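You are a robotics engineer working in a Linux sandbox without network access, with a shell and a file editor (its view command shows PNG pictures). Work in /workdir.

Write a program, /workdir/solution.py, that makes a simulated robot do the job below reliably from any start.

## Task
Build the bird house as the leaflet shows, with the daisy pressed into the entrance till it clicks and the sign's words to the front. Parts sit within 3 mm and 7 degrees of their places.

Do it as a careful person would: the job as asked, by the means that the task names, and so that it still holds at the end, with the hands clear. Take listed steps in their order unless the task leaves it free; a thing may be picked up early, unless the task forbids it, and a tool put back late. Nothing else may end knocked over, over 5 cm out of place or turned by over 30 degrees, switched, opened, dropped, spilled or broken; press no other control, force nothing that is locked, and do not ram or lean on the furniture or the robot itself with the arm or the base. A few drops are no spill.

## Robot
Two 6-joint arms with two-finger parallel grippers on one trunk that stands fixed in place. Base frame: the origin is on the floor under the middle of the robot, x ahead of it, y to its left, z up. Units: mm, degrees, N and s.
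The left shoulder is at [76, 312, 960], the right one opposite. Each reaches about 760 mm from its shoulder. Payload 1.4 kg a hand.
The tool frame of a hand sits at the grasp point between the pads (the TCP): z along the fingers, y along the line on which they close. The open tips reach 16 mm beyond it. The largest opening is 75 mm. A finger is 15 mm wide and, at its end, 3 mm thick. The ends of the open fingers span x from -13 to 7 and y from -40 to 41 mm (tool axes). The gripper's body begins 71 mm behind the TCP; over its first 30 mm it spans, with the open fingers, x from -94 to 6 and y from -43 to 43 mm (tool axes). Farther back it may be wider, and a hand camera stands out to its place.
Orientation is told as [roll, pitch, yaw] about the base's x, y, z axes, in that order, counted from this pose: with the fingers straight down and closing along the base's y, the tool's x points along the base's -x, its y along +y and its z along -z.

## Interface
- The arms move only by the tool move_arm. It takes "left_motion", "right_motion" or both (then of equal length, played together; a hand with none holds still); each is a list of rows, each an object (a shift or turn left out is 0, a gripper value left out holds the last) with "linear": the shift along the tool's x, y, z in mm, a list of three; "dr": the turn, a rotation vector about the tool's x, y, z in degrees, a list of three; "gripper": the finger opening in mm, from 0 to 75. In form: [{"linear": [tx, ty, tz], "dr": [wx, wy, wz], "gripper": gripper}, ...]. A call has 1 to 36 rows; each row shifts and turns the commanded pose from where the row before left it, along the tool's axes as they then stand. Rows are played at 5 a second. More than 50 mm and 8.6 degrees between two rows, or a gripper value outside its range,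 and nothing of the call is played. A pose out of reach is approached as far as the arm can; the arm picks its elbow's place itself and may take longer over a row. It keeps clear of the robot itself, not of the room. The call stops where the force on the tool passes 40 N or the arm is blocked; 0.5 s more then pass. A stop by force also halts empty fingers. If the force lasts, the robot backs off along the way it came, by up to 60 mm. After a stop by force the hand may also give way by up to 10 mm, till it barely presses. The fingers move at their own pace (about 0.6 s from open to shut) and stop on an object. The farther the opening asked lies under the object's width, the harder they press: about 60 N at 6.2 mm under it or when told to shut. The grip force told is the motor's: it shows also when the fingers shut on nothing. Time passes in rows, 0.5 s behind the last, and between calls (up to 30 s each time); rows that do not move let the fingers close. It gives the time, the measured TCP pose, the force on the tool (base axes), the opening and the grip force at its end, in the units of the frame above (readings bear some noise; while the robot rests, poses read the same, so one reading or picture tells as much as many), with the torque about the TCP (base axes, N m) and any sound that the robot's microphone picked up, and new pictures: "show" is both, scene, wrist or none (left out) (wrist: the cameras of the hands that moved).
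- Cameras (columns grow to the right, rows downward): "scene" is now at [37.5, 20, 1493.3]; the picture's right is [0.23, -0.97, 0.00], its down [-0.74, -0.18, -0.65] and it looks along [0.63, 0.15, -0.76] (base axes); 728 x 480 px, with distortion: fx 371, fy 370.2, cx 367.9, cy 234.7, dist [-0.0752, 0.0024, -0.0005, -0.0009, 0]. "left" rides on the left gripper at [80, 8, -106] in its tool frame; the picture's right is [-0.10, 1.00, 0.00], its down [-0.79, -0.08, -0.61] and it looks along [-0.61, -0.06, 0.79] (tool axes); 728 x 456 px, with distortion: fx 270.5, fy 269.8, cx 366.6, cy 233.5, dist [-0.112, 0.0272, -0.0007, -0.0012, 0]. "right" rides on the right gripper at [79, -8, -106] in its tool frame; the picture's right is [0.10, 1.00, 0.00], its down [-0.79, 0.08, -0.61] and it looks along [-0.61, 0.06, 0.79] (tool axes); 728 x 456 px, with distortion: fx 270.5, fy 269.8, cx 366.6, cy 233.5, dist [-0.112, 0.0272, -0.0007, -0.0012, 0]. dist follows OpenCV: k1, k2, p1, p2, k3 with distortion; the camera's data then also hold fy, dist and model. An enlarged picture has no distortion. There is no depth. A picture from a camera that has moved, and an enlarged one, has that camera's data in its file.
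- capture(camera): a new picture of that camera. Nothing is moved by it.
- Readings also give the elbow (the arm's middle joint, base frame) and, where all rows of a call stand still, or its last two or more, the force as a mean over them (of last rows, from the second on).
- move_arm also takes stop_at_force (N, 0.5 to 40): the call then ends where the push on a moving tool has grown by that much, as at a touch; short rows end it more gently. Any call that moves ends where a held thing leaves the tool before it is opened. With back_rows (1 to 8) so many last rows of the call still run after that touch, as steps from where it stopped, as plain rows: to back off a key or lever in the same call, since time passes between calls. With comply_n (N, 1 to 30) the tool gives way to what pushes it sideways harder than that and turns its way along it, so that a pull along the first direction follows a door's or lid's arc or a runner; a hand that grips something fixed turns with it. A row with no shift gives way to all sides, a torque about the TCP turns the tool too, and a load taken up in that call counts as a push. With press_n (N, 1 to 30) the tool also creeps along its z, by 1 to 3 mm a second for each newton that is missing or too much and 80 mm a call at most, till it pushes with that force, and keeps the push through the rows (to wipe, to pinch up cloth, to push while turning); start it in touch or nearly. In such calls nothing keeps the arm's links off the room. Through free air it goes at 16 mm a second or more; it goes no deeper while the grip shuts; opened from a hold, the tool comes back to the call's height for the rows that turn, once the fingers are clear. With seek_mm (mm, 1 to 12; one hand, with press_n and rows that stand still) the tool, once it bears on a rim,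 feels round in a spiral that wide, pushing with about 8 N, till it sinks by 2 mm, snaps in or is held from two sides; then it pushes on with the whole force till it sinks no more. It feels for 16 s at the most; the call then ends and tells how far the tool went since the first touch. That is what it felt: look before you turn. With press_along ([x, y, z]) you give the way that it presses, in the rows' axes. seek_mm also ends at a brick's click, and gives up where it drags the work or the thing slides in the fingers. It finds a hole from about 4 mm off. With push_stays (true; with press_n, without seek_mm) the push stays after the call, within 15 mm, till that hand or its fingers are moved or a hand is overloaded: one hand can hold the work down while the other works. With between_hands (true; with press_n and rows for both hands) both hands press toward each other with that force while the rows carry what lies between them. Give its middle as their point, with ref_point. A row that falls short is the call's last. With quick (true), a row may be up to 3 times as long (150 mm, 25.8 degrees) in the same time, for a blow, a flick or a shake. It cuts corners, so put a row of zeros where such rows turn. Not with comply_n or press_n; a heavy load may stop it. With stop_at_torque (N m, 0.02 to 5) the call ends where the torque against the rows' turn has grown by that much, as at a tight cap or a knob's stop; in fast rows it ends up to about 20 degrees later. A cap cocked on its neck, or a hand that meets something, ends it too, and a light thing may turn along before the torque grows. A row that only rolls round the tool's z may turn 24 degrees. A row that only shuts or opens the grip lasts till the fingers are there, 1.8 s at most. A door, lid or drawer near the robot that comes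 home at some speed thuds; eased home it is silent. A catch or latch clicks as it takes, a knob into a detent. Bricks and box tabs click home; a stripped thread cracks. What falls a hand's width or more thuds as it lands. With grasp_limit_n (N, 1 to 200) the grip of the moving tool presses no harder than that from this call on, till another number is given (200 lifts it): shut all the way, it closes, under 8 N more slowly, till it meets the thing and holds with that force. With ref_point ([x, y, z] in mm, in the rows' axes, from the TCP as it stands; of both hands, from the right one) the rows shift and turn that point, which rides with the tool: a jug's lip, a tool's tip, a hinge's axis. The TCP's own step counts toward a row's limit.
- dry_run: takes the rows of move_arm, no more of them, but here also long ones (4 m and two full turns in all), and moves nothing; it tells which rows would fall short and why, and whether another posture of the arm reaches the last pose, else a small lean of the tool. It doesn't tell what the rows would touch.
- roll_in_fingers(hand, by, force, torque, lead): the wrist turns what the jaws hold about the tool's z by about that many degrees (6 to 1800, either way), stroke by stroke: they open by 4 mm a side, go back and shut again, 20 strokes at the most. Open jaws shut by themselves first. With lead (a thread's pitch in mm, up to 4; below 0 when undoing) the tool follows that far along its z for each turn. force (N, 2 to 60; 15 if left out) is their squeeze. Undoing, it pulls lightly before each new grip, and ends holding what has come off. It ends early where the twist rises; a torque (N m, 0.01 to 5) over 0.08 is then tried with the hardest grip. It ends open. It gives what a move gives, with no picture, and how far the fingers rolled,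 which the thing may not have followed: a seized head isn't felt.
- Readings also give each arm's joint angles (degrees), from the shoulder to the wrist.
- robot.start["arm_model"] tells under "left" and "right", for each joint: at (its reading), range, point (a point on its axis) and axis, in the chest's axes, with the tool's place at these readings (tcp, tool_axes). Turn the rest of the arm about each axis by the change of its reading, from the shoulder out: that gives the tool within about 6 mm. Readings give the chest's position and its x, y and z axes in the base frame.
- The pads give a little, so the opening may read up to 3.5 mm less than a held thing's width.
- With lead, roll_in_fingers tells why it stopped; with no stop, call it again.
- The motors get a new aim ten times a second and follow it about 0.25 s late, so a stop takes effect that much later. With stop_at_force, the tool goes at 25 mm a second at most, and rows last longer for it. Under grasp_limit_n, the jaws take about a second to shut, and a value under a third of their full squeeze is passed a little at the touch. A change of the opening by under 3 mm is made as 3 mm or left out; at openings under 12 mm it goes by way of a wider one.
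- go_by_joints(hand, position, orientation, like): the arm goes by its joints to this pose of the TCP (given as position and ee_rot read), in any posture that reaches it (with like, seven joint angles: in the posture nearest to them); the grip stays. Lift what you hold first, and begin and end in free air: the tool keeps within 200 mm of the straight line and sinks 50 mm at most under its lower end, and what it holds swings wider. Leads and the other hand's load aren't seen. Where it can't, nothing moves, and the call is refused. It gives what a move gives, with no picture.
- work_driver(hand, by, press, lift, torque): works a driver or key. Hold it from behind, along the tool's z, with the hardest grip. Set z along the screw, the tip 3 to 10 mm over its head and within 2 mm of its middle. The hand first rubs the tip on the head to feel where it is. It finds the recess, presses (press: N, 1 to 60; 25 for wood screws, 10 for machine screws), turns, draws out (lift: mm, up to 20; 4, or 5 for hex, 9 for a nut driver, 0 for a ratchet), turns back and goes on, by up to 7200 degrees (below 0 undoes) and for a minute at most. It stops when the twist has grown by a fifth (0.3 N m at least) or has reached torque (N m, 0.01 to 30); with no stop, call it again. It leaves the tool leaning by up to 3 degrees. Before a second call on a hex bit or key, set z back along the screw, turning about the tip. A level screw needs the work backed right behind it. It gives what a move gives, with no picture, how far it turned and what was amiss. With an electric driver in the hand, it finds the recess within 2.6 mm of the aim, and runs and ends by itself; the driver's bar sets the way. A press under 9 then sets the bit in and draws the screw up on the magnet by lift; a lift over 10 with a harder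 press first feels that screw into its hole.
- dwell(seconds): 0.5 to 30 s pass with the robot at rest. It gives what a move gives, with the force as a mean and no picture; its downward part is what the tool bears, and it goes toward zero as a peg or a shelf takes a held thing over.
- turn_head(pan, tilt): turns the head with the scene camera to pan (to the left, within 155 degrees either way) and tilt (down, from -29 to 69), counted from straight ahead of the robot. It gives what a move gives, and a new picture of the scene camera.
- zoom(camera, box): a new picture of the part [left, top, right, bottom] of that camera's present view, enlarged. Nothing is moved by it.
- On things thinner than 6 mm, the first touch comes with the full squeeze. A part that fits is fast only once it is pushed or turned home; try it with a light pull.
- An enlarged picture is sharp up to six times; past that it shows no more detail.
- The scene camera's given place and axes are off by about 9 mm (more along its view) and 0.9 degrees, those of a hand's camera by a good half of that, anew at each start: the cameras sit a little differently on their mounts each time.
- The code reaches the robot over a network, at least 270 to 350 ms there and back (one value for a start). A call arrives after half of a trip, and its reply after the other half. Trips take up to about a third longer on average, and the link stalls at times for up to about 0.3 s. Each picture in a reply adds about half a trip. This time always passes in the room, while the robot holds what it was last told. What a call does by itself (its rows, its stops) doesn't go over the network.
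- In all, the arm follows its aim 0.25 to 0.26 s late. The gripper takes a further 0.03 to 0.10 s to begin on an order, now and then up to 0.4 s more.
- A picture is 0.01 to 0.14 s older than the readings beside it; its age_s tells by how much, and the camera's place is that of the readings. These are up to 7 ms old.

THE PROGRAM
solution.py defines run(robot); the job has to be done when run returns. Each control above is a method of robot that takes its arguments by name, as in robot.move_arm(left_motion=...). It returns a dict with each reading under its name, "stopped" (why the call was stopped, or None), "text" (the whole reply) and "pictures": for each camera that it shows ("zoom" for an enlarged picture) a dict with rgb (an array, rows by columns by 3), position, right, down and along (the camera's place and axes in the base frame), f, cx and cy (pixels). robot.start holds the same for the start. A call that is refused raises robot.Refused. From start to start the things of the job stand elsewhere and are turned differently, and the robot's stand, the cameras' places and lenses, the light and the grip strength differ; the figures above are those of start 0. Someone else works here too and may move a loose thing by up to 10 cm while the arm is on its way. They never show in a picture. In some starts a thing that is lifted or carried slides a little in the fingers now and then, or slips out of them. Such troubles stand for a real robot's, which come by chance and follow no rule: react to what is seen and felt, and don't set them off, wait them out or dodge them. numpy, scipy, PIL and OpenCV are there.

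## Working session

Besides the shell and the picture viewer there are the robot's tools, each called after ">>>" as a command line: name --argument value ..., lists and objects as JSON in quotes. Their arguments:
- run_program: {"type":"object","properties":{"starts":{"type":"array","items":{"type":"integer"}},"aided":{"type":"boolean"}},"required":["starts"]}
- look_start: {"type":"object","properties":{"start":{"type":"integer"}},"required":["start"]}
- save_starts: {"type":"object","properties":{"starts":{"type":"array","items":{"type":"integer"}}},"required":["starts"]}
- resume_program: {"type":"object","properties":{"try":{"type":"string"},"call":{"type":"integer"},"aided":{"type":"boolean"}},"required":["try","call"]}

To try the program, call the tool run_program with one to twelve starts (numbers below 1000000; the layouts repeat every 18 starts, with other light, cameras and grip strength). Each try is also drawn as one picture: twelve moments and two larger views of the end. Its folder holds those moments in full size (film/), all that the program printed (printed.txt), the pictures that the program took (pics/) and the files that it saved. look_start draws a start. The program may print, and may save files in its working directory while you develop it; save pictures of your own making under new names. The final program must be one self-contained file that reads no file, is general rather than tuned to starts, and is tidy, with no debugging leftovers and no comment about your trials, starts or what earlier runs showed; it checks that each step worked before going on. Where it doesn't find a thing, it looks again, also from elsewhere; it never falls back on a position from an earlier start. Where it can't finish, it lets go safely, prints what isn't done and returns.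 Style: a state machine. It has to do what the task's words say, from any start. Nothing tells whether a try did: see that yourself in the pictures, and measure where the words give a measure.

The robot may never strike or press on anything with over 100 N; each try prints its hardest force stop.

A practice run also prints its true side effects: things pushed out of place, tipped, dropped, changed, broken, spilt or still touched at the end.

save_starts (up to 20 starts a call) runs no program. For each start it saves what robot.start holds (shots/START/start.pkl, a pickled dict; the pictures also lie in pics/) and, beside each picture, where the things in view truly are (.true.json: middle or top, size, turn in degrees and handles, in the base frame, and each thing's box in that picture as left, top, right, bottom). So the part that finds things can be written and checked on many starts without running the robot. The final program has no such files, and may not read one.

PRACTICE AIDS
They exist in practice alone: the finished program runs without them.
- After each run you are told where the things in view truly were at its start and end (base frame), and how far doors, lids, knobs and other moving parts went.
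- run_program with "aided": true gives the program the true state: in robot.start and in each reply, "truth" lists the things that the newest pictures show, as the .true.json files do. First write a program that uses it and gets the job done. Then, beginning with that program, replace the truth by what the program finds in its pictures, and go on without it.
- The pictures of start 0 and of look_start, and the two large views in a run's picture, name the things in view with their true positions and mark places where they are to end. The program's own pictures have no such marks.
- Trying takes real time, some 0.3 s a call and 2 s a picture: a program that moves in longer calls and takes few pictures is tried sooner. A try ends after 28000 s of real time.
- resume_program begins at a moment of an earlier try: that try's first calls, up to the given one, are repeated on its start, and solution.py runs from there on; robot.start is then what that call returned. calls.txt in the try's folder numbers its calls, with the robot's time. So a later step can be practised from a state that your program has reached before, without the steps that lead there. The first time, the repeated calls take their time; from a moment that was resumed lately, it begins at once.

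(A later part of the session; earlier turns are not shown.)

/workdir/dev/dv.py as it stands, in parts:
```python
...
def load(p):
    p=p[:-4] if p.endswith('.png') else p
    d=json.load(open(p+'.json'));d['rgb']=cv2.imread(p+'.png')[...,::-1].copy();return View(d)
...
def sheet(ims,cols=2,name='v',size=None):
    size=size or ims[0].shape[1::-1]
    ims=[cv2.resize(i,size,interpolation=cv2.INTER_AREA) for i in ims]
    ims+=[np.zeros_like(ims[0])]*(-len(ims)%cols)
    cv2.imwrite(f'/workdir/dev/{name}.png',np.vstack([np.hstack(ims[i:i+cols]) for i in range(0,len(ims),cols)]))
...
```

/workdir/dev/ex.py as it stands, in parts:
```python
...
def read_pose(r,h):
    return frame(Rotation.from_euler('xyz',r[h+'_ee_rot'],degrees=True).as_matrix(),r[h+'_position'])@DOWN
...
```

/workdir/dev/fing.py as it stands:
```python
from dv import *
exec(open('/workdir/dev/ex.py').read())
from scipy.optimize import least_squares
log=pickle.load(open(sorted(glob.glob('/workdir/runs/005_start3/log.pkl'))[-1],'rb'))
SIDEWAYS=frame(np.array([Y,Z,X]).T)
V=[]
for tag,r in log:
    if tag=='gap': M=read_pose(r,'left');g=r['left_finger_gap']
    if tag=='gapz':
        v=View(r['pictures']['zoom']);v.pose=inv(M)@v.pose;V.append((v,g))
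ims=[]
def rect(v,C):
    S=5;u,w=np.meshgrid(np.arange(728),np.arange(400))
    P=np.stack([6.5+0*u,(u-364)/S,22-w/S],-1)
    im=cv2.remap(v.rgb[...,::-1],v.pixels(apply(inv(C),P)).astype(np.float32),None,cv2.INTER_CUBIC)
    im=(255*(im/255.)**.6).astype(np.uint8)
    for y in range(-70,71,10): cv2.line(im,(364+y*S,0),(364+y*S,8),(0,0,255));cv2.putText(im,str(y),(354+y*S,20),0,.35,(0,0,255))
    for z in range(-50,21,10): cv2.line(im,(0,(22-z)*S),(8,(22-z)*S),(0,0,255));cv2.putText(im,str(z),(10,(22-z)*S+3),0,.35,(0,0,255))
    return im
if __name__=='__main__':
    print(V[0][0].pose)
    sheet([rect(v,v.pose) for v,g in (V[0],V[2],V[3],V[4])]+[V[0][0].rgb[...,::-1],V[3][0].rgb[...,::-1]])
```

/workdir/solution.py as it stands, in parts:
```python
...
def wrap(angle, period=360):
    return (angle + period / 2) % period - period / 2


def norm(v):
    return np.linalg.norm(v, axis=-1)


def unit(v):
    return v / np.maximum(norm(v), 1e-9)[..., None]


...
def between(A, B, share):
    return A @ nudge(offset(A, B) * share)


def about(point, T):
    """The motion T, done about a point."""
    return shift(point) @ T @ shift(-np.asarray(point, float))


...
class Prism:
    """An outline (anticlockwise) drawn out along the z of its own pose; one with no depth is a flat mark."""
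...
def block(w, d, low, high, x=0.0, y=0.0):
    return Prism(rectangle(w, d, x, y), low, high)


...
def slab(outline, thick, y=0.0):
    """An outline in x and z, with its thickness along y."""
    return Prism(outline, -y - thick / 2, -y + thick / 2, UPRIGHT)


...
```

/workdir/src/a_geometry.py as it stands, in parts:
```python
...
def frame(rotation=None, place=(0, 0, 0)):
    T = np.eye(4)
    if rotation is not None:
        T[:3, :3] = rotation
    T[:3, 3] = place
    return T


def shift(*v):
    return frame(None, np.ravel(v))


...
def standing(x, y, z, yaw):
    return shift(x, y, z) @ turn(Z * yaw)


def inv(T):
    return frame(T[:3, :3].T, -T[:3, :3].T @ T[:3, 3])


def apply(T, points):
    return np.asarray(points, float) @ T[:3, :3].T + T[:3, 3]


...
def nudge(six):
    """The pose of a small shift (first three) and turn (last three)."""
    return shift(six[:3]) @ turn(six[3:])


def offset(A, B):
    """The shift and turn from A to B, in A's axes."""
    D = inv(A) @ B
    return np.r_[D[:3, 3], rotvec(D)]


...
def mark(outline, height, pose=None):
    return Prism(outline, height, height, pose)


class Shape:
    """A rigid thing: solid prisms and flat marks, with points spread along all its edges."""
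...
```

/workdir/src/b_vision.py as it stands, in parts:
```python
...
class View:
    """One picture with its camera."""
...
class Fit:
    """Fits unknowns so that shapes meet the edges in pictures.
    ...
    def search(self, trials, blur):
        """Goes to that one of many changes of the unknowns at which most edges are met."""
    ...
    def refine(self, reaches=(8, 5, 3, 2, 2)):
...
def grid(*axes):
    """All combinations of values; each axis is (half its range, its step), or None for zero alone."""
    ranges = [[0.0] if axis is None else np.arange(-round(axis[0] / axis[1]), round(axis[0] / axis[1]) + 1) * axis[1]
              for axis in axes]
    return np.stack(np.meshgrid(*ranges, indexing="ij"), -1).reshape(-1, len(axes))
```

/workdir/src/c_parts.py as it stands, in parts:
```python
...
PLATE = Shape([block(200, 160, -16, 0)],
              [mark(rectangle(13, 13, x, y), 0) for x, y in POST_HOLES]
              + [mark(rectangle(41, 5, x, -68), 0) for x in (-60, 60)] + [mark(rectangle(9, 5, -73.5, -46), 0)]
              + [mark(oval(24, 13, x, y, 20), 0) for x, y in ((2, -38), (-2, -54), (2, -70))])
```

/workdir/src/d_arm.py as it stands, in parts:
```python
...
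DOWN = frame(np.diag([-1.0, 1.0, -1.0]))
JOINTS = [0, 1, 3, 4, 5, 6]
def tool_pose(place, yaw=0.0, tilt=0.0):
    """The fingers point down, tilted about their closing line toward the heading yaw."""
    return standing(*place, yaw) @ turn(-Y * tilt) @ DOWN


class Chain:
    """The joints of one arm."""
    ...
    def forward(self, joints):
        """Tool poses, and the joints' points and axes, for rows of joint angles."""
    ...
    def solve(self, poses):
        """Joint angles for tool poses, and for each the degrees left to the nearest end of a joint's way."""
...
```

View /workdir/dev/v.png

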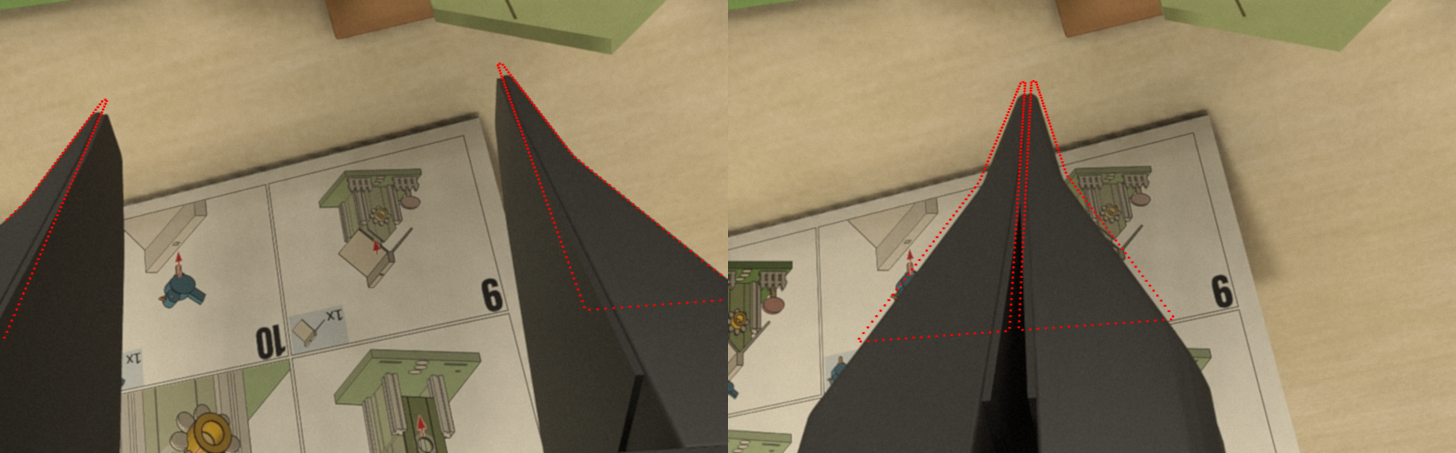

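```bash
cd /workdir/dev && sed -i 's/^p=np.array.*/p=np.array([2.6,7.45,-12,22.1]);V=V[:4]/; s/ims\[4\]/ims[3]/' fing2.py && python3 fing2.py
```

```text
[  2.42   7.7  -12.37  22.09] [ 4.24 -1.23 -0.43 -0.6   0.34  0.35] 0.7202846341751992 [0.18 0.17 0.24 0.1  0.08 0.06]
[  2.43   7.71 -12.3   22.11] [ 4.25 -1.23 -0.34 -0.58  0.34  0.35] 0.7245014809872831 [0.18 0.17 0.24 0.1  0.08 0.06]
[  2.44   7.7  -12.22  22.13] [ 4.23 -1.25 -0.31 -0.57  0.35  0.35] 0.7260919695443642 [0.18 0.17 0.24 0.1  0.08 0.06]
[  2.45   7.7  -12.17  22.15] [ 4.21 -1.25 -0.28 -0.56  0.35  0.34] 0.7398927724670782 [0.18 0.17 0.25 0.11 0.08 0.07]
[[  -4.     -0.64   -1.65   -0.24   -0.05    0.09    0.97   78.61    8.11 -107.55]
 [   1.66   -6.17   -3.48   -0.26   -0.04   -0.29    0.99   78.58    7.81 -107.24]
 [   4.91   -3.79   -2.5    -0.12    0.23    0.01    0.97   78.31    8.03 -107.76]
 [   4.13    0.09   -1.04   -0.12    0.34    0.36    0.95   79.91    9.2  -107.42]
 [  -6.72   -5.41   -8.04    0.19   -0.29   -0.14    0.97   78.25    7.93 -107.47]]
left [   0.33   -2.5    -1.72   -0.05    0.03    0.      0.97   79.27    7.83 -107.23] [3.13 2.44 5.36 0.17 0.18 0.3  0.01 0.77 0.73 0.66]
[[   3.12   -0.73   -1.87   -0.17    0.15    0.29    0.96   79.29   -8.17 -107.72]
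 [   2.07   -4.9     4.56   -0.11    0.12    0.04    0.99   79.49   -8.26 -107.62]
 [   0.75    1.72    6.26   -0.16   -0.01   -0.08    0.97   79.2    -8.06 -107.85]
 [   0.18   -7.46    3.24    0.04   -0.16   -0.34    0.96   79.29   -7.61 -107.77]
 [   0.09   -2.17    3.46    0.03   -0.01    0.09    0.98   79.38   -8.13 -107.7 ]]
right [   0.29   -1.73    0.3    -0.1     0.09    0.17    0.98   79.55   -7.88 -107.64] [2.73 3.37 4.66 0.17 0.1  0.25 0.01 0.37 0.37 0.26]
```

View /workdir/dev/v.png

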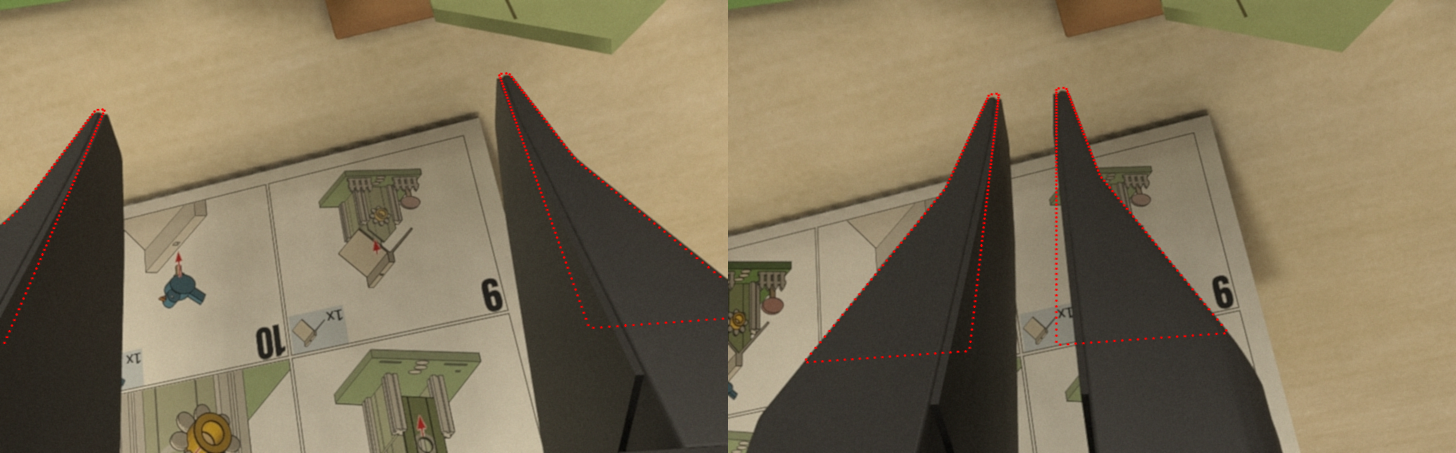

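```bash
cd /workdir/dev && cat > cal2.py <<'EOF'
from dv import *
exec(open('/workdir/dev/ex.py').read())
from scipy.optimize import least_squares
SIDEWAYS=frame(np.array([Y,Z,X]).T)
F={s:Shape([],[mark(np.array([(0.6,14.7),(2.55,14.7),(7.7,-12.7),(22.15,-46.5),(0.6,-46.5)])*(s,1),6.0,SIDEWAYS)],1.0) for s in (-1,1)}
only=lambda q:(q[:,2]>-45)&((np.abs(q[:,1])>1)|(q[:,2]>14.6))
for run in sys.argv[1:]:
    log=pickle.load(open(f'/workdir/runs/{run}/log.pkl','rb'))
    st=log[-1][1]
    t=[t for t in st['truth'] if t['name']=='lawn plate'][0]
    P=standing(t['centre'][0],t['centre'][1],766,t['yaw'])
    for h in ('left','right'):
        ch=Chain(st['arm_model'][h],np.array(st['chest position']))
        v=View(st['pictures'][h]);v.pose=C=inv(read_pose(st,h))@v.pose;g=st[h+'_finger_gap']
        ff=Fit([(v,F[s],lambda x,s=s:C@inv(nudge(x))@inv(C)@shift(0,s*g/2,0),(),only) for s in (-1,1)],[5,5,8,.6,.6,.6])
        ff.search(grid((12,.5),(12,.5),(18,1.5),None,None,None),1.4).refine((5,3,2,2))
        E=C@nudge(ff.value);print(run,h,'mount',ff.value)
        D=[];qp=None
        for tag,r in log:
            if tag!='cal '+h: continue
            v=View(r['pictures'][h]);C=v.pose
            f=Fit([(v,PLATE,lambda x:C@inv(nudge(x))@inv(C)@P)],[15,15,15,5,5,5])
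            f.search(grid(None,None,None,(8,.3),(8,.3),(6,2)),2.4).refine((12,8,5,3,2,2))
            M=read_pose(r,h);q=np.array(r[h+'_joint angles'])[JOINTS]
            if f.support>.8 and qp is not None: D.append((q,M,C@nudge(f.value)@inv(E),np.sign(q-qp)))
            qp=q
        Q=np.array([d[0] for d in D]);S=np.array([d[3] for d in D])
        T0,pts,ax=ch.forward(Q)
        cog=np.array([apply(T,[-44,0,-110]) for T in T0])
        tau=np.einsum('nja,nja->nj',np.cross(cog[:,None]-pts,[0,0,-1]),ax)/100
        def res(x,mode):
            dq=x[:6]+(mode>0)*tau*x[12:18]+(mode==2)*S*x[21:27]+(mode==3)*np.tanh(tau*10)*x[21:27]
            T1=ch.forward(Q+dq)[0]
            out=[]
            for d,a,b in zip(D,T0,T1):
                pred=shift(x[18:21])@b@inv(a)@d[1]@nudge(x[6:12])
                out.append(offset(pred,d[2])*[1,1,1,4,4,4])
            return np.r_[np.ravel(out),x*np.r_[[.2]*6,[.5]*3,[2]*3,[1]*6,[.2]*3,[.5]*6]]
        for mode in (0,1,2,3):
            s=least_squares(res,np.zeros(27),args=(mode,),loss='soft_l1')
            R=s.fun[:-27].reshape(-1,6)/[1,1,1,4,4,4]
            print(' ',mode,'off',s.x[:6],'tool',s.x[6:12],'sag',s.x[12:18],'base',s.x[18:21],'lash',s.x[21:],'rms',R.std(0))
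EOF
python3 cal2.py 004_start0 004_start4 | tr -s ' '
```

```text
004_start0 left mount [-4.22 0.06 -2.19 -0.34 0.04 0.02]
 0 off [-0.61 0.43 -0.19 1.12 -1.39 0.06] tool [ 0.13 0.18 -3.05 -0.17 -0.23 -0.01] sag [ 0. 0. -0. -0. 0. 0.] base [ 1.76 1.04 -1.53] lash [0. 0. 0. 0. 0. 0.] rms [0.63 0.94 0.5 0.13 0.14 0.12]
 1 off [-0.6 -0.17 -0.12 1.1 -1.37 0.08] tool [ 0.36 0.16 -2.39 -0.14 -0.23 -0. ] sag [ 0. 0.1 0. 0.25 -0.02 -0. ] base [ 2.34 0.79 -1.56] lash [0. 0. 0. 0. 0. 0.] rms [0.58 0.94 0.49 0.12 0.14 0.12]
 2 off [-0.46 0.27 -0.33 1.08 -1.36 0.2 ] tool [ 0.34 0.18 -3.72 -0.18 -0.28 -0.01] sag [-0. 0.08 -0.01 0.06 0.08 -0. ] base [ 2.02 1.92 -1.46] lash [-0.11 -0.01 0.01 -0.03 -0.05 -0.04] rms [0.43 0.7 0.47 0.1 0.14 0.11]
 3 off [-0.6 -0.14 -0.12 1.06 -1.37 0.07] tool [ 0.37 0.15 -2.42 -0.14 -0.22 -0. ] sag [0. 0.1 0.01 0.22 0.04 0. ] base [ 2.28 0.78 -1.55] lash [ 0. -0.02 -0.02 0.04 -0.02 0. ] rms [0.58 0.94 0.49 0.12 0.14 0.12]
004_start0 right mount [ 3. -0.07 -2.62 -0.32 0.17 0.29]
 0 off [-0.26 -0.84 0.75 -0.44 -0.57 0.28] tool [ 0.94 -0.52 -2.16 0.47 -0.58 0.03] sag [-0. 0. -0. 0. 0. 0.] base [-0.71 1.76 -4.3 ] lash [0. 0. 0. 0. 0. 0.] rms [0.46 0.9 0.51 0.11 0.14 0.11]
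 1 off [-0.25 -0.49 0.77 -0.53 -0.57 0.29] tool [ 1.02 -0.55 -1.93 0.48 -0.57 0.03] sag [ 0. -0.06 -0.03 0.19 -0.05 -0. ] base [-0.87 1.5 -3.8 ] lash [0. 0. 0. 0. 0. 0.] rms [0.46 0.9 0.52 0.11 0.14 0.11]
 2 off [-0.26 0.23 0.13 -0.65 -0.57 0.28] tool [ 0.48 -0.48 -3.53 0.49 -0.56 0.03] sag [-0. -0.06 0. 0.03 -0.08 -0. ] base [-2.95 0.19 -2.49] lash [-0.09 -0.03 -0.01 -0.05 -0.04 -0.05] rms [0.41 0.69 0.44 0.12 0.11 0.09]
 3 off [-0.25 -0.42 0.65 -0.66 -0.58 0.29] tool [ 1.12 -0.55 -2.01 0.48 -0.52 0.03] sag [ 0. -0.06 -0.03 0.16 0.08 -0. ] base [-0.92 1.46 -3.85] lash [ 0. -0.07 0.1 0.11 -0.06 -0.02] rms [0.47 0.91 0.51 0.1 0.14 0.11]
004_start4 left mount [-6.85 -4.78 -8.63 0.07 -0.23 -0.16]
 0 off [-0.16 -0.26 0.81 -0.58 -1.37 -3.69] tool [ 0.57 -0.11 -3.61 -0.28 -0.03 0.04] sag [ 0. 0. 0. -0. 0. -0.] base [ 1.75 1.11 -0.61] lash [0. 0. 0. 0. 0. 0.] rms [0.78 1. 0.52 0.1 0.14 0.18]
 1 off [-0.13 -1.62 1.18 -0.44 -1.35 -3.66] tool [ 0.85 -0.04 -1.55 -0.26 -0.1 0.04] sag [-0. 0.23 -0.07 0.59 0.52 -0. ] base [ 3.19 0.13 -0.43] lash [0. 0. 0. 0. 0. 0.] rms [0.69 0.96 0.44 0.1 0.13 0.18]
 2 off [-0.14 -1.03 0.67 -0.56 -1.34 -3.68] tool [ 0.6 0.02 -2.94 -0.26 -0.12 0.03] sag [-0. 0.19 0.05 0.22 0.39 -0. ] base [ 1.89 0.96 -0.05] lash [-0.11 -0.03 -0.03 -0.07 -0.08 -0.11] rms [0.48 0.77 0.45 0.09 0.11 0.15]
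 3 off [-0.12 -1.47 1. -0.41 -1.35 -3.65] tool [ 0.69 -0.05 -1.34 -0.26 -0.16 0.04] sag [ 0. 0.25 -0.07 0.48 0.11 -0. ] base [ 3.34 0.14 -0.53] lash [-0. -0.23 0.16 0.13 0.13 -0.03] rms [0.7 0.97 0.44 0.09 0.13 0.18]
004_start4 right mount [-0.12 -1.57 3.05 -0.09 0.04 0.03]
 0 off [-0.87 0.46 -0.16 3.48 1.1 0.34] tool [ 0.87 0.52 -2.62 -0.1 -0.04 -0.02] sag [-0. 0. 0. 0. -0. -0.] base [ 8.97 4.72 -3.23] lash [0. 0. 0. 0. 0. 0.] rms [2.54 1.2 1.83 0.27 0.65 0.13]
 1 off [-0.69 -0.21 -0.15 3.56 0.97 0.49] tool [ 0.89 0.17 0.08 0.06 -0.11 -0. ] sag [-0. 0.11 -0.03 0.94 0.49 0. ] base [10.34 4.06 -2.14] lash [0. 0. 0. 0. 0. 0.] rms [2.46 1.09 1.79 0.24 0.62 0.13]
 2 off [-0.75 -0.68 -0.56 3.95 0.95 0.45] tool [ 0.85 0.21 -0.22 0.09 -0.11 -0. ] sag [ 0. 0.26 -0.06 0.86 0.43 0. ] base [ 9.7 3.96 -3.83] lash [-0.07 -0.06 0.04 -0.04 -0.04 -0.06] rms [2.36 0.99 1.7 0.24 0.63 0.11]
 3 off [-0.68 -0.15 -0.08 3.43 0.92 0.51] tool [ 0.75 0.04 0.06 0.1 -0.15 0. ] sag [-0. 0.1 -0.01 0.5 0.1 0. ] base [10.46 4.03 -1.8 ] lash [-0. -0.02 -0.01 0.24 0.12 0.02] rms [2.42 1.08 1.81 0.25 0.6 0.13]
```

```bash
cd /workdir/dev && sed -e "s/for mode in (0,1,2,3):/for mode in (0,):/" -e "s/for h in ('left','right'):/for h in ('right',):/" cal2.py > cal3.py && cat >> cal3.py <<'EOF'
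            print(np.c_[Q,R,tau[:,3:5]])
EOF
python3 cal3.py 004_start4; grep -o "lawn plate[^}]*" -m1 /dev/null; python3 - <<'EOF'
import pickle
log=pickle.load(open('/workdir/runs/004_start4/log.pkl','rb'))
print([ (tag[:7],[t['centre'][:2] for t in r['truth'] if t['name']=='lawn plate']) for tag,r in log if tag.startswith('cal r')][::3])
EOF
```

```text
004_start4 right mount [-0.12 -1.57  3.05 -0.09  0.04  0.03]
  0 off [-0.87  0.46 -0.16  3.48  1.1   0.34] tool [ 0.87  0.52 -2.62 -0.1  -0.04 -0.02] sag [-0.  0.  0.  0. -0. -0.] base [ 8.97  4.72 -3.23] lash [0. 0. 0. 0. 0. 0.] rms [2.54 1.2  1.83 0.27 0.65 0.13]
[[ 40.2   51.3   35.4   82.1   93.6   20.7   11.2   -3.15   7.95   0.97   2.79  -0.29   0.25  -0.04]
 [ 35.4   17.3   98.5   52.4   76.1  -43.2   -1.07   0.74   0.15   0.03   0.15   0.09   0.26   0.13]
 [ 39.5   43.9   53.    81.4   90.6   52.8   -0.98  -0.58  -0.56   0.06  -0.13   0.01   0.04  -0.01]
 [ 41.9   18.2   90.1   39.8   86.7   -5.7    0.35   0.29  -0.31  -0.35   0.05  -0.02   0.69   0.03]
 [ 40.6   48.7   48.7   79.8   88.3  -31.2   -0.14   0.23   0.52   0.3   -0.37   0.21   0.06   0.02]
 [ 40.4   14.3   96.7   55.8   82.5  -29.7   -0.45   0.23   0.16   0.12   0.06  -0.08   0.3    0.07]
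 [ 45.2   39.3   67.1   54.4   85.8  -11.7    0.22  -1.37   0.13  -0.2   -0.03  -0.07   0.43   0.04]
 [ 36.6   55.4   41.3   82.3   88.9   60.6    0.06   0.96  -0.13  -0.03  -0.17  -0.08   0.02   0.01]
 [ 47.8   40.    68.8   70.1   89.8    0.7    0.15  -1.76   0.4    0.2    0.09   0.24   0.02   0.  ]
 [ 47.2   44.5   60.    67.8   98.1   48.2    0.38  -0.36  -0.12   0.09   0.19  -0.09   0.17  -0.08]
 [ 48.5   31.    78.1   62.3   84.   -34.6    0.52  -0.54   0.97   0.14   0.01   0.06   0.19   0.06]
 [ 34.4   28.    76.9   77.8   86.7   48.5    0.5    1.33  -0.31  -0.11  -0.26  -0.11  -0.06   0.03]
 [ 33.7   24.4   75.7   57.4   80.8  -21.    -0.4    1.52   0.12  -0.15   0.02   0.04   0.5    0.08]
 [ 43.1   28.7   75.3   64.2   91.3    7.8   -0.04  -0.29  -0.56  -0.05   0.04  -0.02   0.27  -0.01]
 [ 41.3   33.5   67.    72.    96.    38.     0.56   0.71  -0.78  -0.11   0.04  -0.17   0.17  -0.06]
 [ 37.4   33.4   82.6   67.6   85.2   58.3   -1.56   0.36  -0.07  -0.11  -0.12   0.03  -0.08   0.05]
 [ 40.2   35.    60.7   80.7   92.1   36.3   -0.49   0.51  -1.47  -0.31  -0.39   0.24   0.08  -0.02]
 [ 43.7   24.7   90.3   54.    99.6   40.8    0.31  -0.84   0.02   0.12   0.3   -0.06   0.25  -0.09]
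 [ 46.    24.1   85.4   50.7  111.5   44.5    0.87  -1.83   0.4   -0.04   0.33   0.07   0.43  -0.19]
 [ 36.    33.8   69.2   77.4   89.6   26.6   -0.7    1.68  -0.64  -0.03  -0.52   0.05  -0.01   0.  ]]
[('cal rig', [[410.0, 16.0]]), ('cal rig', [[410.0, 16.0]]), ('cal rig', [[410.0, 16.0]]), ('cal rig', [[410.0, 16.0]]), ('cal rig', [[410.0, 16.0]]), ('cal rig', [[410.0, 16.0]]), ('cal rig', [[410.0, 16.0]]), ('cal rig', [[410.0, 16.0]])]
```

```bash
cd /workdir
cd src && cat >> d_arm.py <<'EOF'


SIDEWAYS = frame(np.array([Y, Z, X]).T)
FINGER_FACE = np.array([(0.6, 14.7), (2.55, 14.7), (7.7, -12.7), (22.15, -46.5), (0.6, -46.5)])
FINGER_MARKS = {side: Shape([], [mark(FINGER_FACE * (side, 1), 6.0, SIDEWAYS)], 1.0) for side in (-1, 1)}
FINGER_PROFILE = np.array([(-0.7, 17), (3.5, 17), (9, -12), (24.5, -47), (26, -62), (1, -62)])
FINGER_BLADE = np.array([(7, 17), (-7, 17), (-52, -33), (-88, -55), (-88, -62), (7, -62)])
FINGERS = {side: Shape([Prism(FINGER_PROFILE * (side, 1), -6, 7, SIDEWAYS), slab(FINGER_BLADE, 4, 1.5 * side)], (), 50)
           for side in (-1, 1)}
PALM = Shape([block(102, 90, -90, -59, -43)], (), 50)


def finger_rim(points):
    return (points[:, 2] > -45) & ((np.abs(points[:, 1]) > 1) | (points[:, 2] > 14.6))


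class Arm:
    """One arm with its hand and camera. It learns where the hand truly is from what that camera sees.

    The unknowns are six joint offsets, six joint gains, a shift of the shoulder and a shift and turn of the tool.
    """

    SPREAD = np.r_[1, 1, 1, 3, 3, 3, [0.5] * 6, [4] * 3, [2.5] * 3, [0.4] * 3]
    NOISE = np.r_[[0.9] * 3, [0.18] * 3]

    def __init__(self, link, name):
        start = link.robot.start
        self.link, self.name, self.side = link, name, 1 if name == "left" else -1
        self.chain = Chain(start["arm_model"][name], np.array(start["chest position"]))
        self.shoulder = self.chain.points[0]
        self.lens = View(start["pictures"][name])
        self.mount = inv(self.read) @ self.lens.pose
        self.errors, self.covariance = np.zeros(len(self.SPREAD)), np.diag(self.SPREAD ** 2)
        self.sighted, self.remainder = self.read, np.zeros(6)
        self.aim = self.read

    def reading(self, key):
        return self.link.latest[f"{self.name}_{key}"]

    @property
    def read(self):
        angles = Rotation.from_euler("xyz", self.reading("ee_rot"), degrees=True)
        return frame(angles.as_matrix(), self.reading("position")) @ DOWN

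    @property
    def joints(self):
        return np.array(self.reading("joint angles"))[JOINTS]

    @property
    def gap(self):
        return self.reading("finger_gap")

    @property
    def force(self):
        return np.array(self.reading("force"))

    @property
    def pose(self):
        return self.true_pose(self.read, self.joints)

    def model(self, read, joints, errors):
        bent = joints + errors[:6] + errors[6:12] * (joints - (0, 40, 70, 50, 90, 0)) / 50
        plain, true = self.chain.forward(np.array([joints, bent]))[0]
        return shift(errors[12:15]) @ true @ inv(plain) @ read @ nudge(errors[15:])

    def true_pose(self, read, joints):
        away = offset(self.sighted, read) / np.r_[[120] * 3, [30] * 3]
        return self.model(read, joints, self.errors) @ nudge(self.remainder * np.exp(-away @ away))

    def read_for(self, goal):
        """The reading at which the hand is truly at the goal."""
        read = goal
        for _ in range(2):
            read = read @ inv(self.true_pose(read, self.chain.solve(read)[0][0])) @ goal
        return read

    def learn(self, pose, trust=1.0):
        """Takes in that the hand has been seen at this pose."""
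        read, joints = self.read, self.joints
        for _ in range(2):
            guess = self.model(read, joints, self.errors)
            slopes = np.array([offset(guess, self.model(read, joints, self.errors + step)) / 0.1
                               for step in np.eye(len(self.errors)) * 0.1]).T
            spread = slopes @ self.covariance @ slopes.T + np.diag(2 * self.NOISE ** 2 / trust)
            gain = self.covariance @ slopes.T @ np.linalg.inv(spread)
            self.errors = self.errors + gain @ offset(guess, pose)
            self.covariance = self.covariance - gain @ slopes @ self.covariance
        self.covariance += np.diag((0.02 * self.SPREAD) ** 2)
        self.sighted, self.remainder = read, offset(self.model(read, joints, self.errors), pose)

    def cover(self, pose=np.eye(4)):
        """What of the hand may hide things from its camera."""
        return [(FINGERS[s], pose @ shift(0, s * self.gap / 2, 0)) for s in (-1, 1)] + [(PALM, pose)]

    def picture(self, points=None, margin=12):
        """A picture, placed in the tool's frame; enlarged so that it holds the points (in that frame) if given."""
        if points is None:
            view = self.link.capture(self.name)
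        else:
            view = self.link.enlarge(self.name, self.lens, apply(inv(self.mount), points), margin)
        view.pose = self.mount
        return view

    def calibrate(self):
        """Finds where the camera sits on the hand, from the outline of the fingers at two openings."""
        items, given = [], self.mount
        for opening in (20, 75):
            self.grip(opening)
            view = self.picture([(6, y, z) for y in (-45, 45) for z in (16, -30)])
            items += [(view, FINGER_MARKS[s], lambda v, at=shift(0, s * self.gap / 2, 0):
                       given @ inv(nudge(v)) @ inv(given) @ at, (), finger_rim) for s in (-1, 1)]
        fit = Fit(items, [5, 5, 8, 0.4, 0.4, 0.4])
        fit.search(grid((11, 0.6), (11, 0.6), (18, 1.5), None, None, None), 2.4).refine((12, 8, 5, 3, 2, 2))
        if fit.support > 0.5:
            self.mount = given @ nudge(fit.value)
        return fit.support > 0.5

    def rows(self, reads, speed):
        """Rows that take the aim through poses, starting and ending gently."""
        poses = [self.aim] + list(reads)
        lengths = [max(norm(d[:3]) / speed, norm(d[3:]) / min(7.5, speed / 3.5), 1e-6)
                   for d in map(offset, poses[:-1], poses[1:])]
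        counts = np.maximum(1, np.ceil(lengths)).astype(int)
        steps = []
        for k, count in enumerate(counts):
            marks = list(np.arange(1, count + 1) / count)
            if k == 0 and lengths[k] > 0.9:
                marks.insert(0, 0.35 / count)
            if k == len(counts) - 1 and lengths[k] > 0.9:
                marks.insert(-1, 1 - 0.3 / count)
            steps += [between(poses[k], poses[k + 1], share) for share in marks]
        return steps

    def play(self, steps, opening=None, **options):
        """Takes the aim through these poses, one to a row. Tells whether nothing stopped it."""
        for first in range(0, len(steps), 36):
            part = steps[first:first + 36]
            rows = [{"linear": d[:3].tolist(), "dr": d[3:].tolist()} for d in map(offset, [self.aim] + part, part)]
            if opening is not None:
                rows[0]["gripper"] = float(opening)
            reply = self.link.call("move_arm", **{f"{self.name}_motion": rows}, **options)
            cut = reply["stopped"] is not None or "out of reach" in reply["text"]
            self.aim = self.read if cut else part[-1]
            if cut:
                return False
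        return True

    def grip(self, opening, **options):
        self.play([self.aim], opening, **options)

    def go(self, *goals, speed=30, opening=None, **options):
        """Moves through true poses in free air."""
        done = self.play(self.rows([self.read_for(goal) for goal in goals], speed), opening, **options)
        lag = offset(self.aim, self.read)
        if norm(lag[:3]) > 6 or norm(lag[3:]) > 1.5:
            self.aim = self.read
        return done

    def settle(self, goal, point=(0, 0, 0), within=0.5, tries=5):
        """Corrects the aim until a point of the tool is where the goal has it."""
        wanted = self.read_for(goal) @ shift(point)
        for attempt in range(tries + 1):
            miss = offset(self.read @ shift(point), wanted)
            if attempt == tries or (norm(miss[:3]) < within and norm(miss[3:]) < max(0.5, within)):
                return miss
            aim = self.aim @ about(point, nudge(miss * (1.0 if norm(miss[:3]) > 3 else 0.7)))
            self.play(self.rows([aim], 10))


class Link:
    """The line to the robot; it keeps the latest readings."""

    def __init__(self, robot):
        self.robot, self.latest = robot, dict(robot.start)

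    def call(self, control, **arguments):
        reply = getattr(self.robot, control)(**arguments)
        if "left_position" in reply:
            self.latest = reply
        return reply

    def capture(self, camera):
        return View(self.call("capture", camera=camera)["pictures"][camera])

    def enlarge(self, camera, lens, points, margin):
        """An enlarged picture that holds the points, which are given in the camera's axes."""
        pixels = lens.pixels(np.asarray(points))
        size = np.array([lens.width, lens.height])
        low, high = (pixels.min(0) - margin).clip(0, size), (pixels.max(0) + margin).clip(0, size)
        half = size * max(((high - low) / size).max(), 1 / 6) / 2
        if half[0] > 0.42 * size[0]:
            return self.capture(camera)
        middle = ((low + high) / 2).clip(half, size - half)
        box = [int(round(v)) for v in (*(middle - half), *(middle + half))]
        return View(self.call("zoom", camera=camera, box=box)["pictures"]["zoom"])
EOF
cd .. && cat > dev/ex2.py <<'EOF'

import pickle, time
np.set_printoptions(precision=2,suppress=True,linewidth=170)
LOG=[]
def setup(robot,hands=('left','right')):
    link=Link(robot);A={h:Arm(link,h) for h in ('left','right')}
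    TR={}
    for h,a in A.items(): a.go(tool_pose([250,a.side*480,1000],a.side*20,0))
    r=link.call('turn_head',pan=0,tilt=52);sv=View(r['pictures']['scene'])
    for t in r['truth']: TR.setdefault(t['name'],[]).append(t)
    t=TR['lawn plate'][0];P=standing(t['centre'][0],t['centre'][1],766,t['yaw'])
    for h in hands:
        a=A[h];s=a.side
        a.go(tool_pose([330,s*250,1010],-s*20,15))
        for k,(d,yaw,tilt) in enumerate((((-70,60,170),-35,10),((-40,60,150),-80,5),((-90,10,140),5,15))):
            a.go(tool_pose(P[:3,3]+np.array(d)*(1,s,1),s*yaw,tilt))
            if k==0: print('mount',a.calibrate(),a.mount[:3,3])
            H=a.pose;v=a.picture(apply(inv(H)@P,PLATE.points),30 if k==0 else 12)
            f=Fit([(v,PLATE,lambda x:inv(H@nudge(x))@P,a.cover())],[10,10,10,4,4,4])
            f.search(grid((24,1.5),(24,1.5),None,None,None,(6,1.5)),2.4).refine((16,12,8,5,3,2,2))
            print('learn',f.value,f.support,f.doubt);a.learn(H@nudge(f.value))
        print(a.errors)
        a.go(tool_pose([330,s*250,1010],-s*20,15));a.go(tool_pose([250,s*480,1000],s*20,0))
    return link,A,TR,P,sv
EOF
cat src/*.py dev/ex2.py - > solution.py <<'EOF'
def run(robot):
    link,A,TR,P,sv=setup(robot)
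    sv=View(link.call('turn_head',pan=0,tilt=45)['pictures']['scene'])
    jobs=[('left','corner post',0,0,18),('left','side wall',-90,0,18),('left','entrance gable',-90,0,25),
          ('right','picket fence',90,0,-2),('right','garden sign',90,0,8),('right','wooden bird',90,0,10),('right','daisy ring',0,0,-8),('right','pitched roof',0,15,0)]
    for h,name,yaw,tilt,depth in jobs:
        a=A[h];s=a.side
        t=min(TR[name],key=lambda t:abs(t['centre'][1]))
        y0=wrap(t['yaw']+90) if name!='daisy ring' else 0
        p=np.array([t['centre'][0],t['centre'][1],t['foot_top_z'][1]-depth])
        G=tool_pose(p,y0+yaw,tilt)
        print(name,a.chain.solve([G,shift(0,0,60)@G])[1])
        hi=G.copy();hi[2,3]=975
        a.go(hi,opening=50)
        a.go(shift(0,0,45)@G);print(' settle',a.settle(shift(0,0,45)@G))
        LOG.append((name,'hover',a.picture(),a.pose,t))
        a.go(G,speed=15)
        for k in range(4): print(' settle',a.settle(G,within=.3,tries=1))
        a.grip(0);a.grip(0);print(' gap',a.gap,a.reading('grip_force'),offset(G,a.pose))
        a.go(shift(0,0,40)@G,speed=10);a.go(hi)
        L=t['foot_top_z'][1]-t['foot_top_z'][0]
        LOG.append((name,'wrist',a.picture([(0,y,z) for y in (-35,35) for z in (-25,L-depth+5)]),a.pose,t))
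        p=np.array([400,s*70,1100.]);c=unit(p-sv.pose[:3,3]-[0,s*50,0])
        z=unit(np.cross(np.cross(c,-s*Y),c))
        a.go(tool_pose([380,s*250,1050],-s*10,40))
        for tag,y in (('side',s*c),('front',np.cross(z,-c)),('back',np.cross(z,c))):
            if tag=='front': y=unit(y+.12*s*c)
            if tag=='back': continue
            S=frame(np.array([np.cross(y,z),y,z]).T,p)
            print(' ',tag,a.chain.solve(S)[1])
            a.go(S)
            pts=apply(inv(sv.pose)@a.pose,[(x,x,zz) for x in (-25,25) for zz in (-depth-5,L-depth+5)])
            v=link.enlarge('scene',sv,pts,14);LOG.append((name,tag,v,a.pose,t))
        a.go(tool_pose([380,s*250,1050],-s*10,40))
        a.go(hi);a.go(shift(0,0,25)@G);a.settle(shift(0,0,25)@G);a.go(shift(0,0,2)@G,speed=5);print(' back',offset(G,a.pose),a.force);a.grip(50);a.go(hi)
        if name=='entrance gable': a.go(tool_pose([250,s*480,1000],s*20,0))
    pickle.dump([(n,tag,v.__dict__,T,t) for n,tag,v,T,t in LOG],open('log.pkl','wb'))
EOF
```

```text
(no output)
```

>>> run_program --starts '[3]' --aided true

```text
start 3: the program ran to its end; ended at 509 s after 295 calls; force stops 0; side effects: none; picture: runs/006_start3/film.png
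truly, at the start (base frame, mm): lawn plate middle [331.0, 16.0, 758.0], turned -99.0 degrees; corner post middle [224.0, 416.0, 812.0], turned -92.0 degrees; corner post middle [221.0, 346.0, 812.0], turned -92.0 degrees; corner post middle [218.0, 276.0, 812.0], turned -92.0 degrees; corner post middle [216.0, 206.0, 812.0], turned -92.0 degrees; side wall middle [312.0, 372.0, 806.0], turned -92.0 degrees; side wall middle [307.0, 242.0, 806.0], turned -92.0 degrees; plain gable middle [422.0, 368.0, 833.0], turned -92.0 degrees; entrance gable middle [417.0, 238.0, 833.0], turned -92.0 degrees; pitched roof middle [436.0, -233.0, 802.0], turned -96.0 degrees; picket fence middle [252.0, -172.0, 782.0], turned -96.0 degrees; picket fence middle [241.0, -271.0, 782.0], turned -96.0 degrees; garden sign middle [311.0, -360.0, 800.0], turned -96.0 degrees; wooden bird middle [425.0, -376.0, 779.0], turned -96.0 degrees; daisy ring middle [325.0, -214.0, 768.0], turned 32.0 degrees; roof board middle [352.0, -269.0, 759.0], turned -96.0 degrees
truly, at the end (base frame, mm): lawn plate middle [331.0, 16.0, 758.0], turned -99.0 degrees; corner post middle [224.0, 416.0, 812.0], turned -92.0 degrees; corner post middle [221.0, 346.0, 812.0], turned -92.0 degrees; corner post middle [218.0, 276.0, 812.0], turned -92.0 degrees; corner post middle [216.0, 206.0, 812.0], turned -92.0 degrees; side wall middle [312.0, 372.0, 806.0], turned -92.0 degrees; side wall middle [307.0, 242.0, 806.0], turned -92.0 degrees; plain gable middle [422.0, 368.0, 833.0], turned -92.0 degrees; entrance gable middle [422.0, 238.0, 833.0], turned -92.0 degrees; pitched roof middle [437.0, -231.0, 802.0], turned -96.0 degrees; picket fence middle [244.0, -173.0, 787.0], turned -96.0 degrees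; picket fence middle [243.0, -273.0, 782.0], turned -95.0 degrees; garden sign middle [305.0, -359.0, 804.0], turned -96.0 degrees; wooden bird middle [406.0, -372.0, 767.0], turned -101.0 degrees; daisy ring middle [329.0, -213.0, 768.0], turned 22.0 degrees; roof board middle [354.0, -269.0, 759.0], turned -96.0 degrees
truly, parts that move: thirty second key slides from 0 (shut) to 2 (open) mm: -0 at the start, -0 to -0 on the way, -0 at the end
9.34]
  front [-5.24]
 back [  0.45   0.71 -18.94  -0.28   0.26   0.17] [-2.2 -0.5 14.3]
entrance gable [28.96 16.12]
 settle [-0.06  0.18 -0.12  0.03 -0.04  0.11]
 settle [-0.15  0.33 -1.86 -0.19 -0.05  0.01]
 settle [-0.15  0.63 -1.76 -0.19 -0.05  0.01]
 settle [-0.24  1.32 -1.67 -0.39 -0.05  0.01]
 settle [-0.62  0.94 -0.75 -0.19  0.15  0.11]
 gap 2.9 58.4 [ 0.31 -0.74  0.46  0.09 -0.05 -0.21]
  side [9.34]
  front [-5.24]
 back [ -0.64   1.63 -18.36  -0.92  -0.23  -0.14] [-0.2 -1.1  7.3]
picket fence [41.01 38.41]
 settle [ 0.4   0.56  0.27 -0.09  0.05 -0.05]
 settle [-0.48 -0.56 -0.85  0.22 -0.06  0.05]
 settle [-0.5  -0.76 -1.06  0.33 -0.06  0.15]
 settle [ 0.41  0.26 -0.28  0.03 -0.06  0.15]
 settle [ 0.3   0.17 -0.38  0.02 -0.06 -0.15]
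 gap 4.2 58.2 [ 0.72  2.24  0.13 -0.51  0.07  0.25]
  side [9.36]
  front [-5.36]
 back [-1.44 -0.55 -9.96  0.18 -0.15  0.06] [-2.2  0.5 10.2]
garden sign [30.4 30.4]
 settle [ 0.01  0.19  0.39 -0.01  0.07  0.04]
 settle [-0.39 -1.05 -0.69  0.01  0.07 -0.06]
 settle [-0.04 -1.39 -1.6   0.41  0.07 -0.06]
 settle [ 0.38 -0.5  -0.02  0.41  0.07  0.04]
 settle [ 0.65  0.47 -0.64  0.01  0.07  0.04]
 gap 5.1 58.7 [-0.66  1.54  0.38 -0.41 -0.07 -0.14]
  side [9.36]
  front [-5.36]
 back [ -0.46  -1.22 -10.41   0.29  -0.18   0.18] [-1.3  0.5  7.5]
wooden bird [29.04 29.04]
 settle [-0.9   0.87 -0.3  -0.05 -0.2   0.05]
 settle [ 0.19 -0.65 -1.63  0.16 -0.2  -0.16]
 settle [-0.61 -0.57 -1.21  0.06 -0.   -0.16]
 settle [ 0.14 -1.14 -1.32  0.26  0.1  -0.06]
 settle [ 1.   -0.51 -1.55  0.17  0.21  0.54]
 gap 13.1 58.1 [-0.    0.71  0.13 -0.27 -0.11 -0.44]
  side [9.36]
  front [-5.36]
 back [ 0.37 -1.53 -9.71  0.45  0.09  0.07] [-0.8 -0.5  2.8]
daisy ring [52.71 40.95]
 settle [-0.06  0.42 -1.07  0.1   0.09  0.  ]
 settle [-2.29  1.21 -1.38 -0.11 -0.12 -0.3 ]
 settle [-0.27  0.23 -0.94 -0.1  -0.22 -0.1 ]
 settle [-0.66  0.12 -0.84 -0.1  -0.33  0.09]
 settle [-0.15  0.11 -0.25 -0.1  -0.03  0.1 ]
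 gap 26.6 58.1 [ 0.35 -0.11  0.05  0.1   0.02  0.1 ]
  side [9.36]
  front [-5.36]
 back [ 0.71  0.59 -1.75  0.1   0.02 -0.2 ] [ 0.1 -1.4  0.8]
pitched roof [44.02 38.55]
 settle [ 0.44  0.74 -0.31  0.07 -0.05 -0.05]
 settle [-2.17 -0.39 -1.97 -0.18 -0.18  0.14]
 settle [-1.03  0.43 -1.14 -0.11 -0.18  0.05]
 settle [-0.8   0.22 -0.28 -0.21 -0.28  0.04]
 settle [-0.35 -0.82 -0.22  0.09 -0.08  0.05]
 gap 13.4 58.2 [-0.42  0.29 -0.51 -0.17  0.08  0.05]
  side [9.36]
  front [-5.36]
 back [-1.05 -0.59 -2.09 -0.07 -0.22  0.05] [ 0.2  1.  -0.2]
```

```bash
cd /workdir/dev && head -32 ../runs/006_start3/printed.txt && cat >> dv.py <<'EOF'
def asview(d):
    v=View.__new__(View);v.__dict__.update(d);return v
EOF
python3 - <<'EOF'
from dv import *
log=pickle.load(open('/workdir/runs/006_start3/log.pkl','rb'))
sheet([d['rgb'][...,::-1] for n,tag,d,T,t in log if tag=='side'],2,size=(728,479))
sheet([d['rgb'][...,::-1] for n,tag,d,T,t in log if tag=='wrist'],2,'v2',size=(728,456))
EOF
```

```text
mount True [  79.01   13.52 -107.46]
learn [ 1.01  2.63 -0.02 -1.64 -0.14  1.5 ] 0.8856809457012408 [0.43 0.47 0.46 0.13 0.15 0.06]
learn [ 0.02  0.71 -0.13  0.12 -0.17  0.12] 0.8225044077109327 [0.37 0.49 0.36 0.16 0.14 0.06]
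learn [ 0.44  1.19  0.66  0.04  0.23 -0.04] 0.82297693671186 [0.16 0.32 0.14 0.1  0.06 0.04]
[ 0.27 -0.03  0.1   0.16  1.38 -1.21  0.02  0.01  0.1  -0.03 -0.04  0.12 -0.6  -0.66  0.11  0.18  0.31 -0.1  -0.18 -0.05  0.02]
mount True [ 82.38  -7.82 -99.78]
learn [ 3.36 -2.97  2.15  1.24  1.19  1.15] 0.973991447020278 [0.4  0.34 0.39 0.1  0.14 0.05]
learn [-0.52 -0.23 -0.17  0.4   0.13 -0.2 ] 0.9587294396585895 [0.21 0.51 0.23 0.16 0.08 0.04]
learn [ 0.03 -0.4   1.43  0.13  0.17 -0.15] 0.9806218532504595 [0.13 0.32 0.17 0.1  0.06 0.04]
[-0.03  0.19  0.2   0.72  0.87  1.02 -0.04 -0.    0.13 -0.03 -0.11  0.07 -0.01  0.41 -0.63 -0.31 -0.18  0.29  0.15  0.33  0.02]
corner post [36.61 27.97]
 settle [ 0.7   0.4   0.04 -0.03  0.12  0.05]
 settle [-1.32 -0.   -0.91  0.19 -0.4  -0.13]
 settle [-1.13  0.1  -0.61  0.18 -0.3  -0.13]
 settle [ 0.86 -0.81 -0.06 -0.22 -0.1  -0.04]
 settle [ 0.96 -0.19  0.41 -0.22  0.1  -0.14]
 gap 18.9 58.2 [-0.47  0.82 -0.04 -0.29 -0.1   0.14]
  side [9.34]
  front [-5.24]
 back [ -1.12  -0.29 -10.46   0.21  -0.3    0.14] [-0.8  0.7  8.2]
side wall [44.99 31.56]
 settle [ 0.23 -0.34  0.39  0.2   0.15  0.02]
 settle [-1.18  1.76 -0.95 -0.22  0.04  0.02]
 settle [-0.28  0.46 -0.56 -0.12  0.14 -0.08]
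 settle [-0.57  0.37 -0.35 -0.02 -0.26  0.03]
 settle [-0.07 -0.54 -0.26  0.08 -0.16  0.03]
 gap 2.9 57.9 [ 0.05 -0.56  0.15  0.12  0.15 -0.02]
  side [9.34]
  front [-5.24]
 back [  0.45   0.71 -18.94  -0.28   0.26   0.17] [-2.2 -0.5 14.3]
entrance gable [28.96 16.12]
 settle [-0.06  0.18 -0.12  0.03 -0.04  0.11]
```

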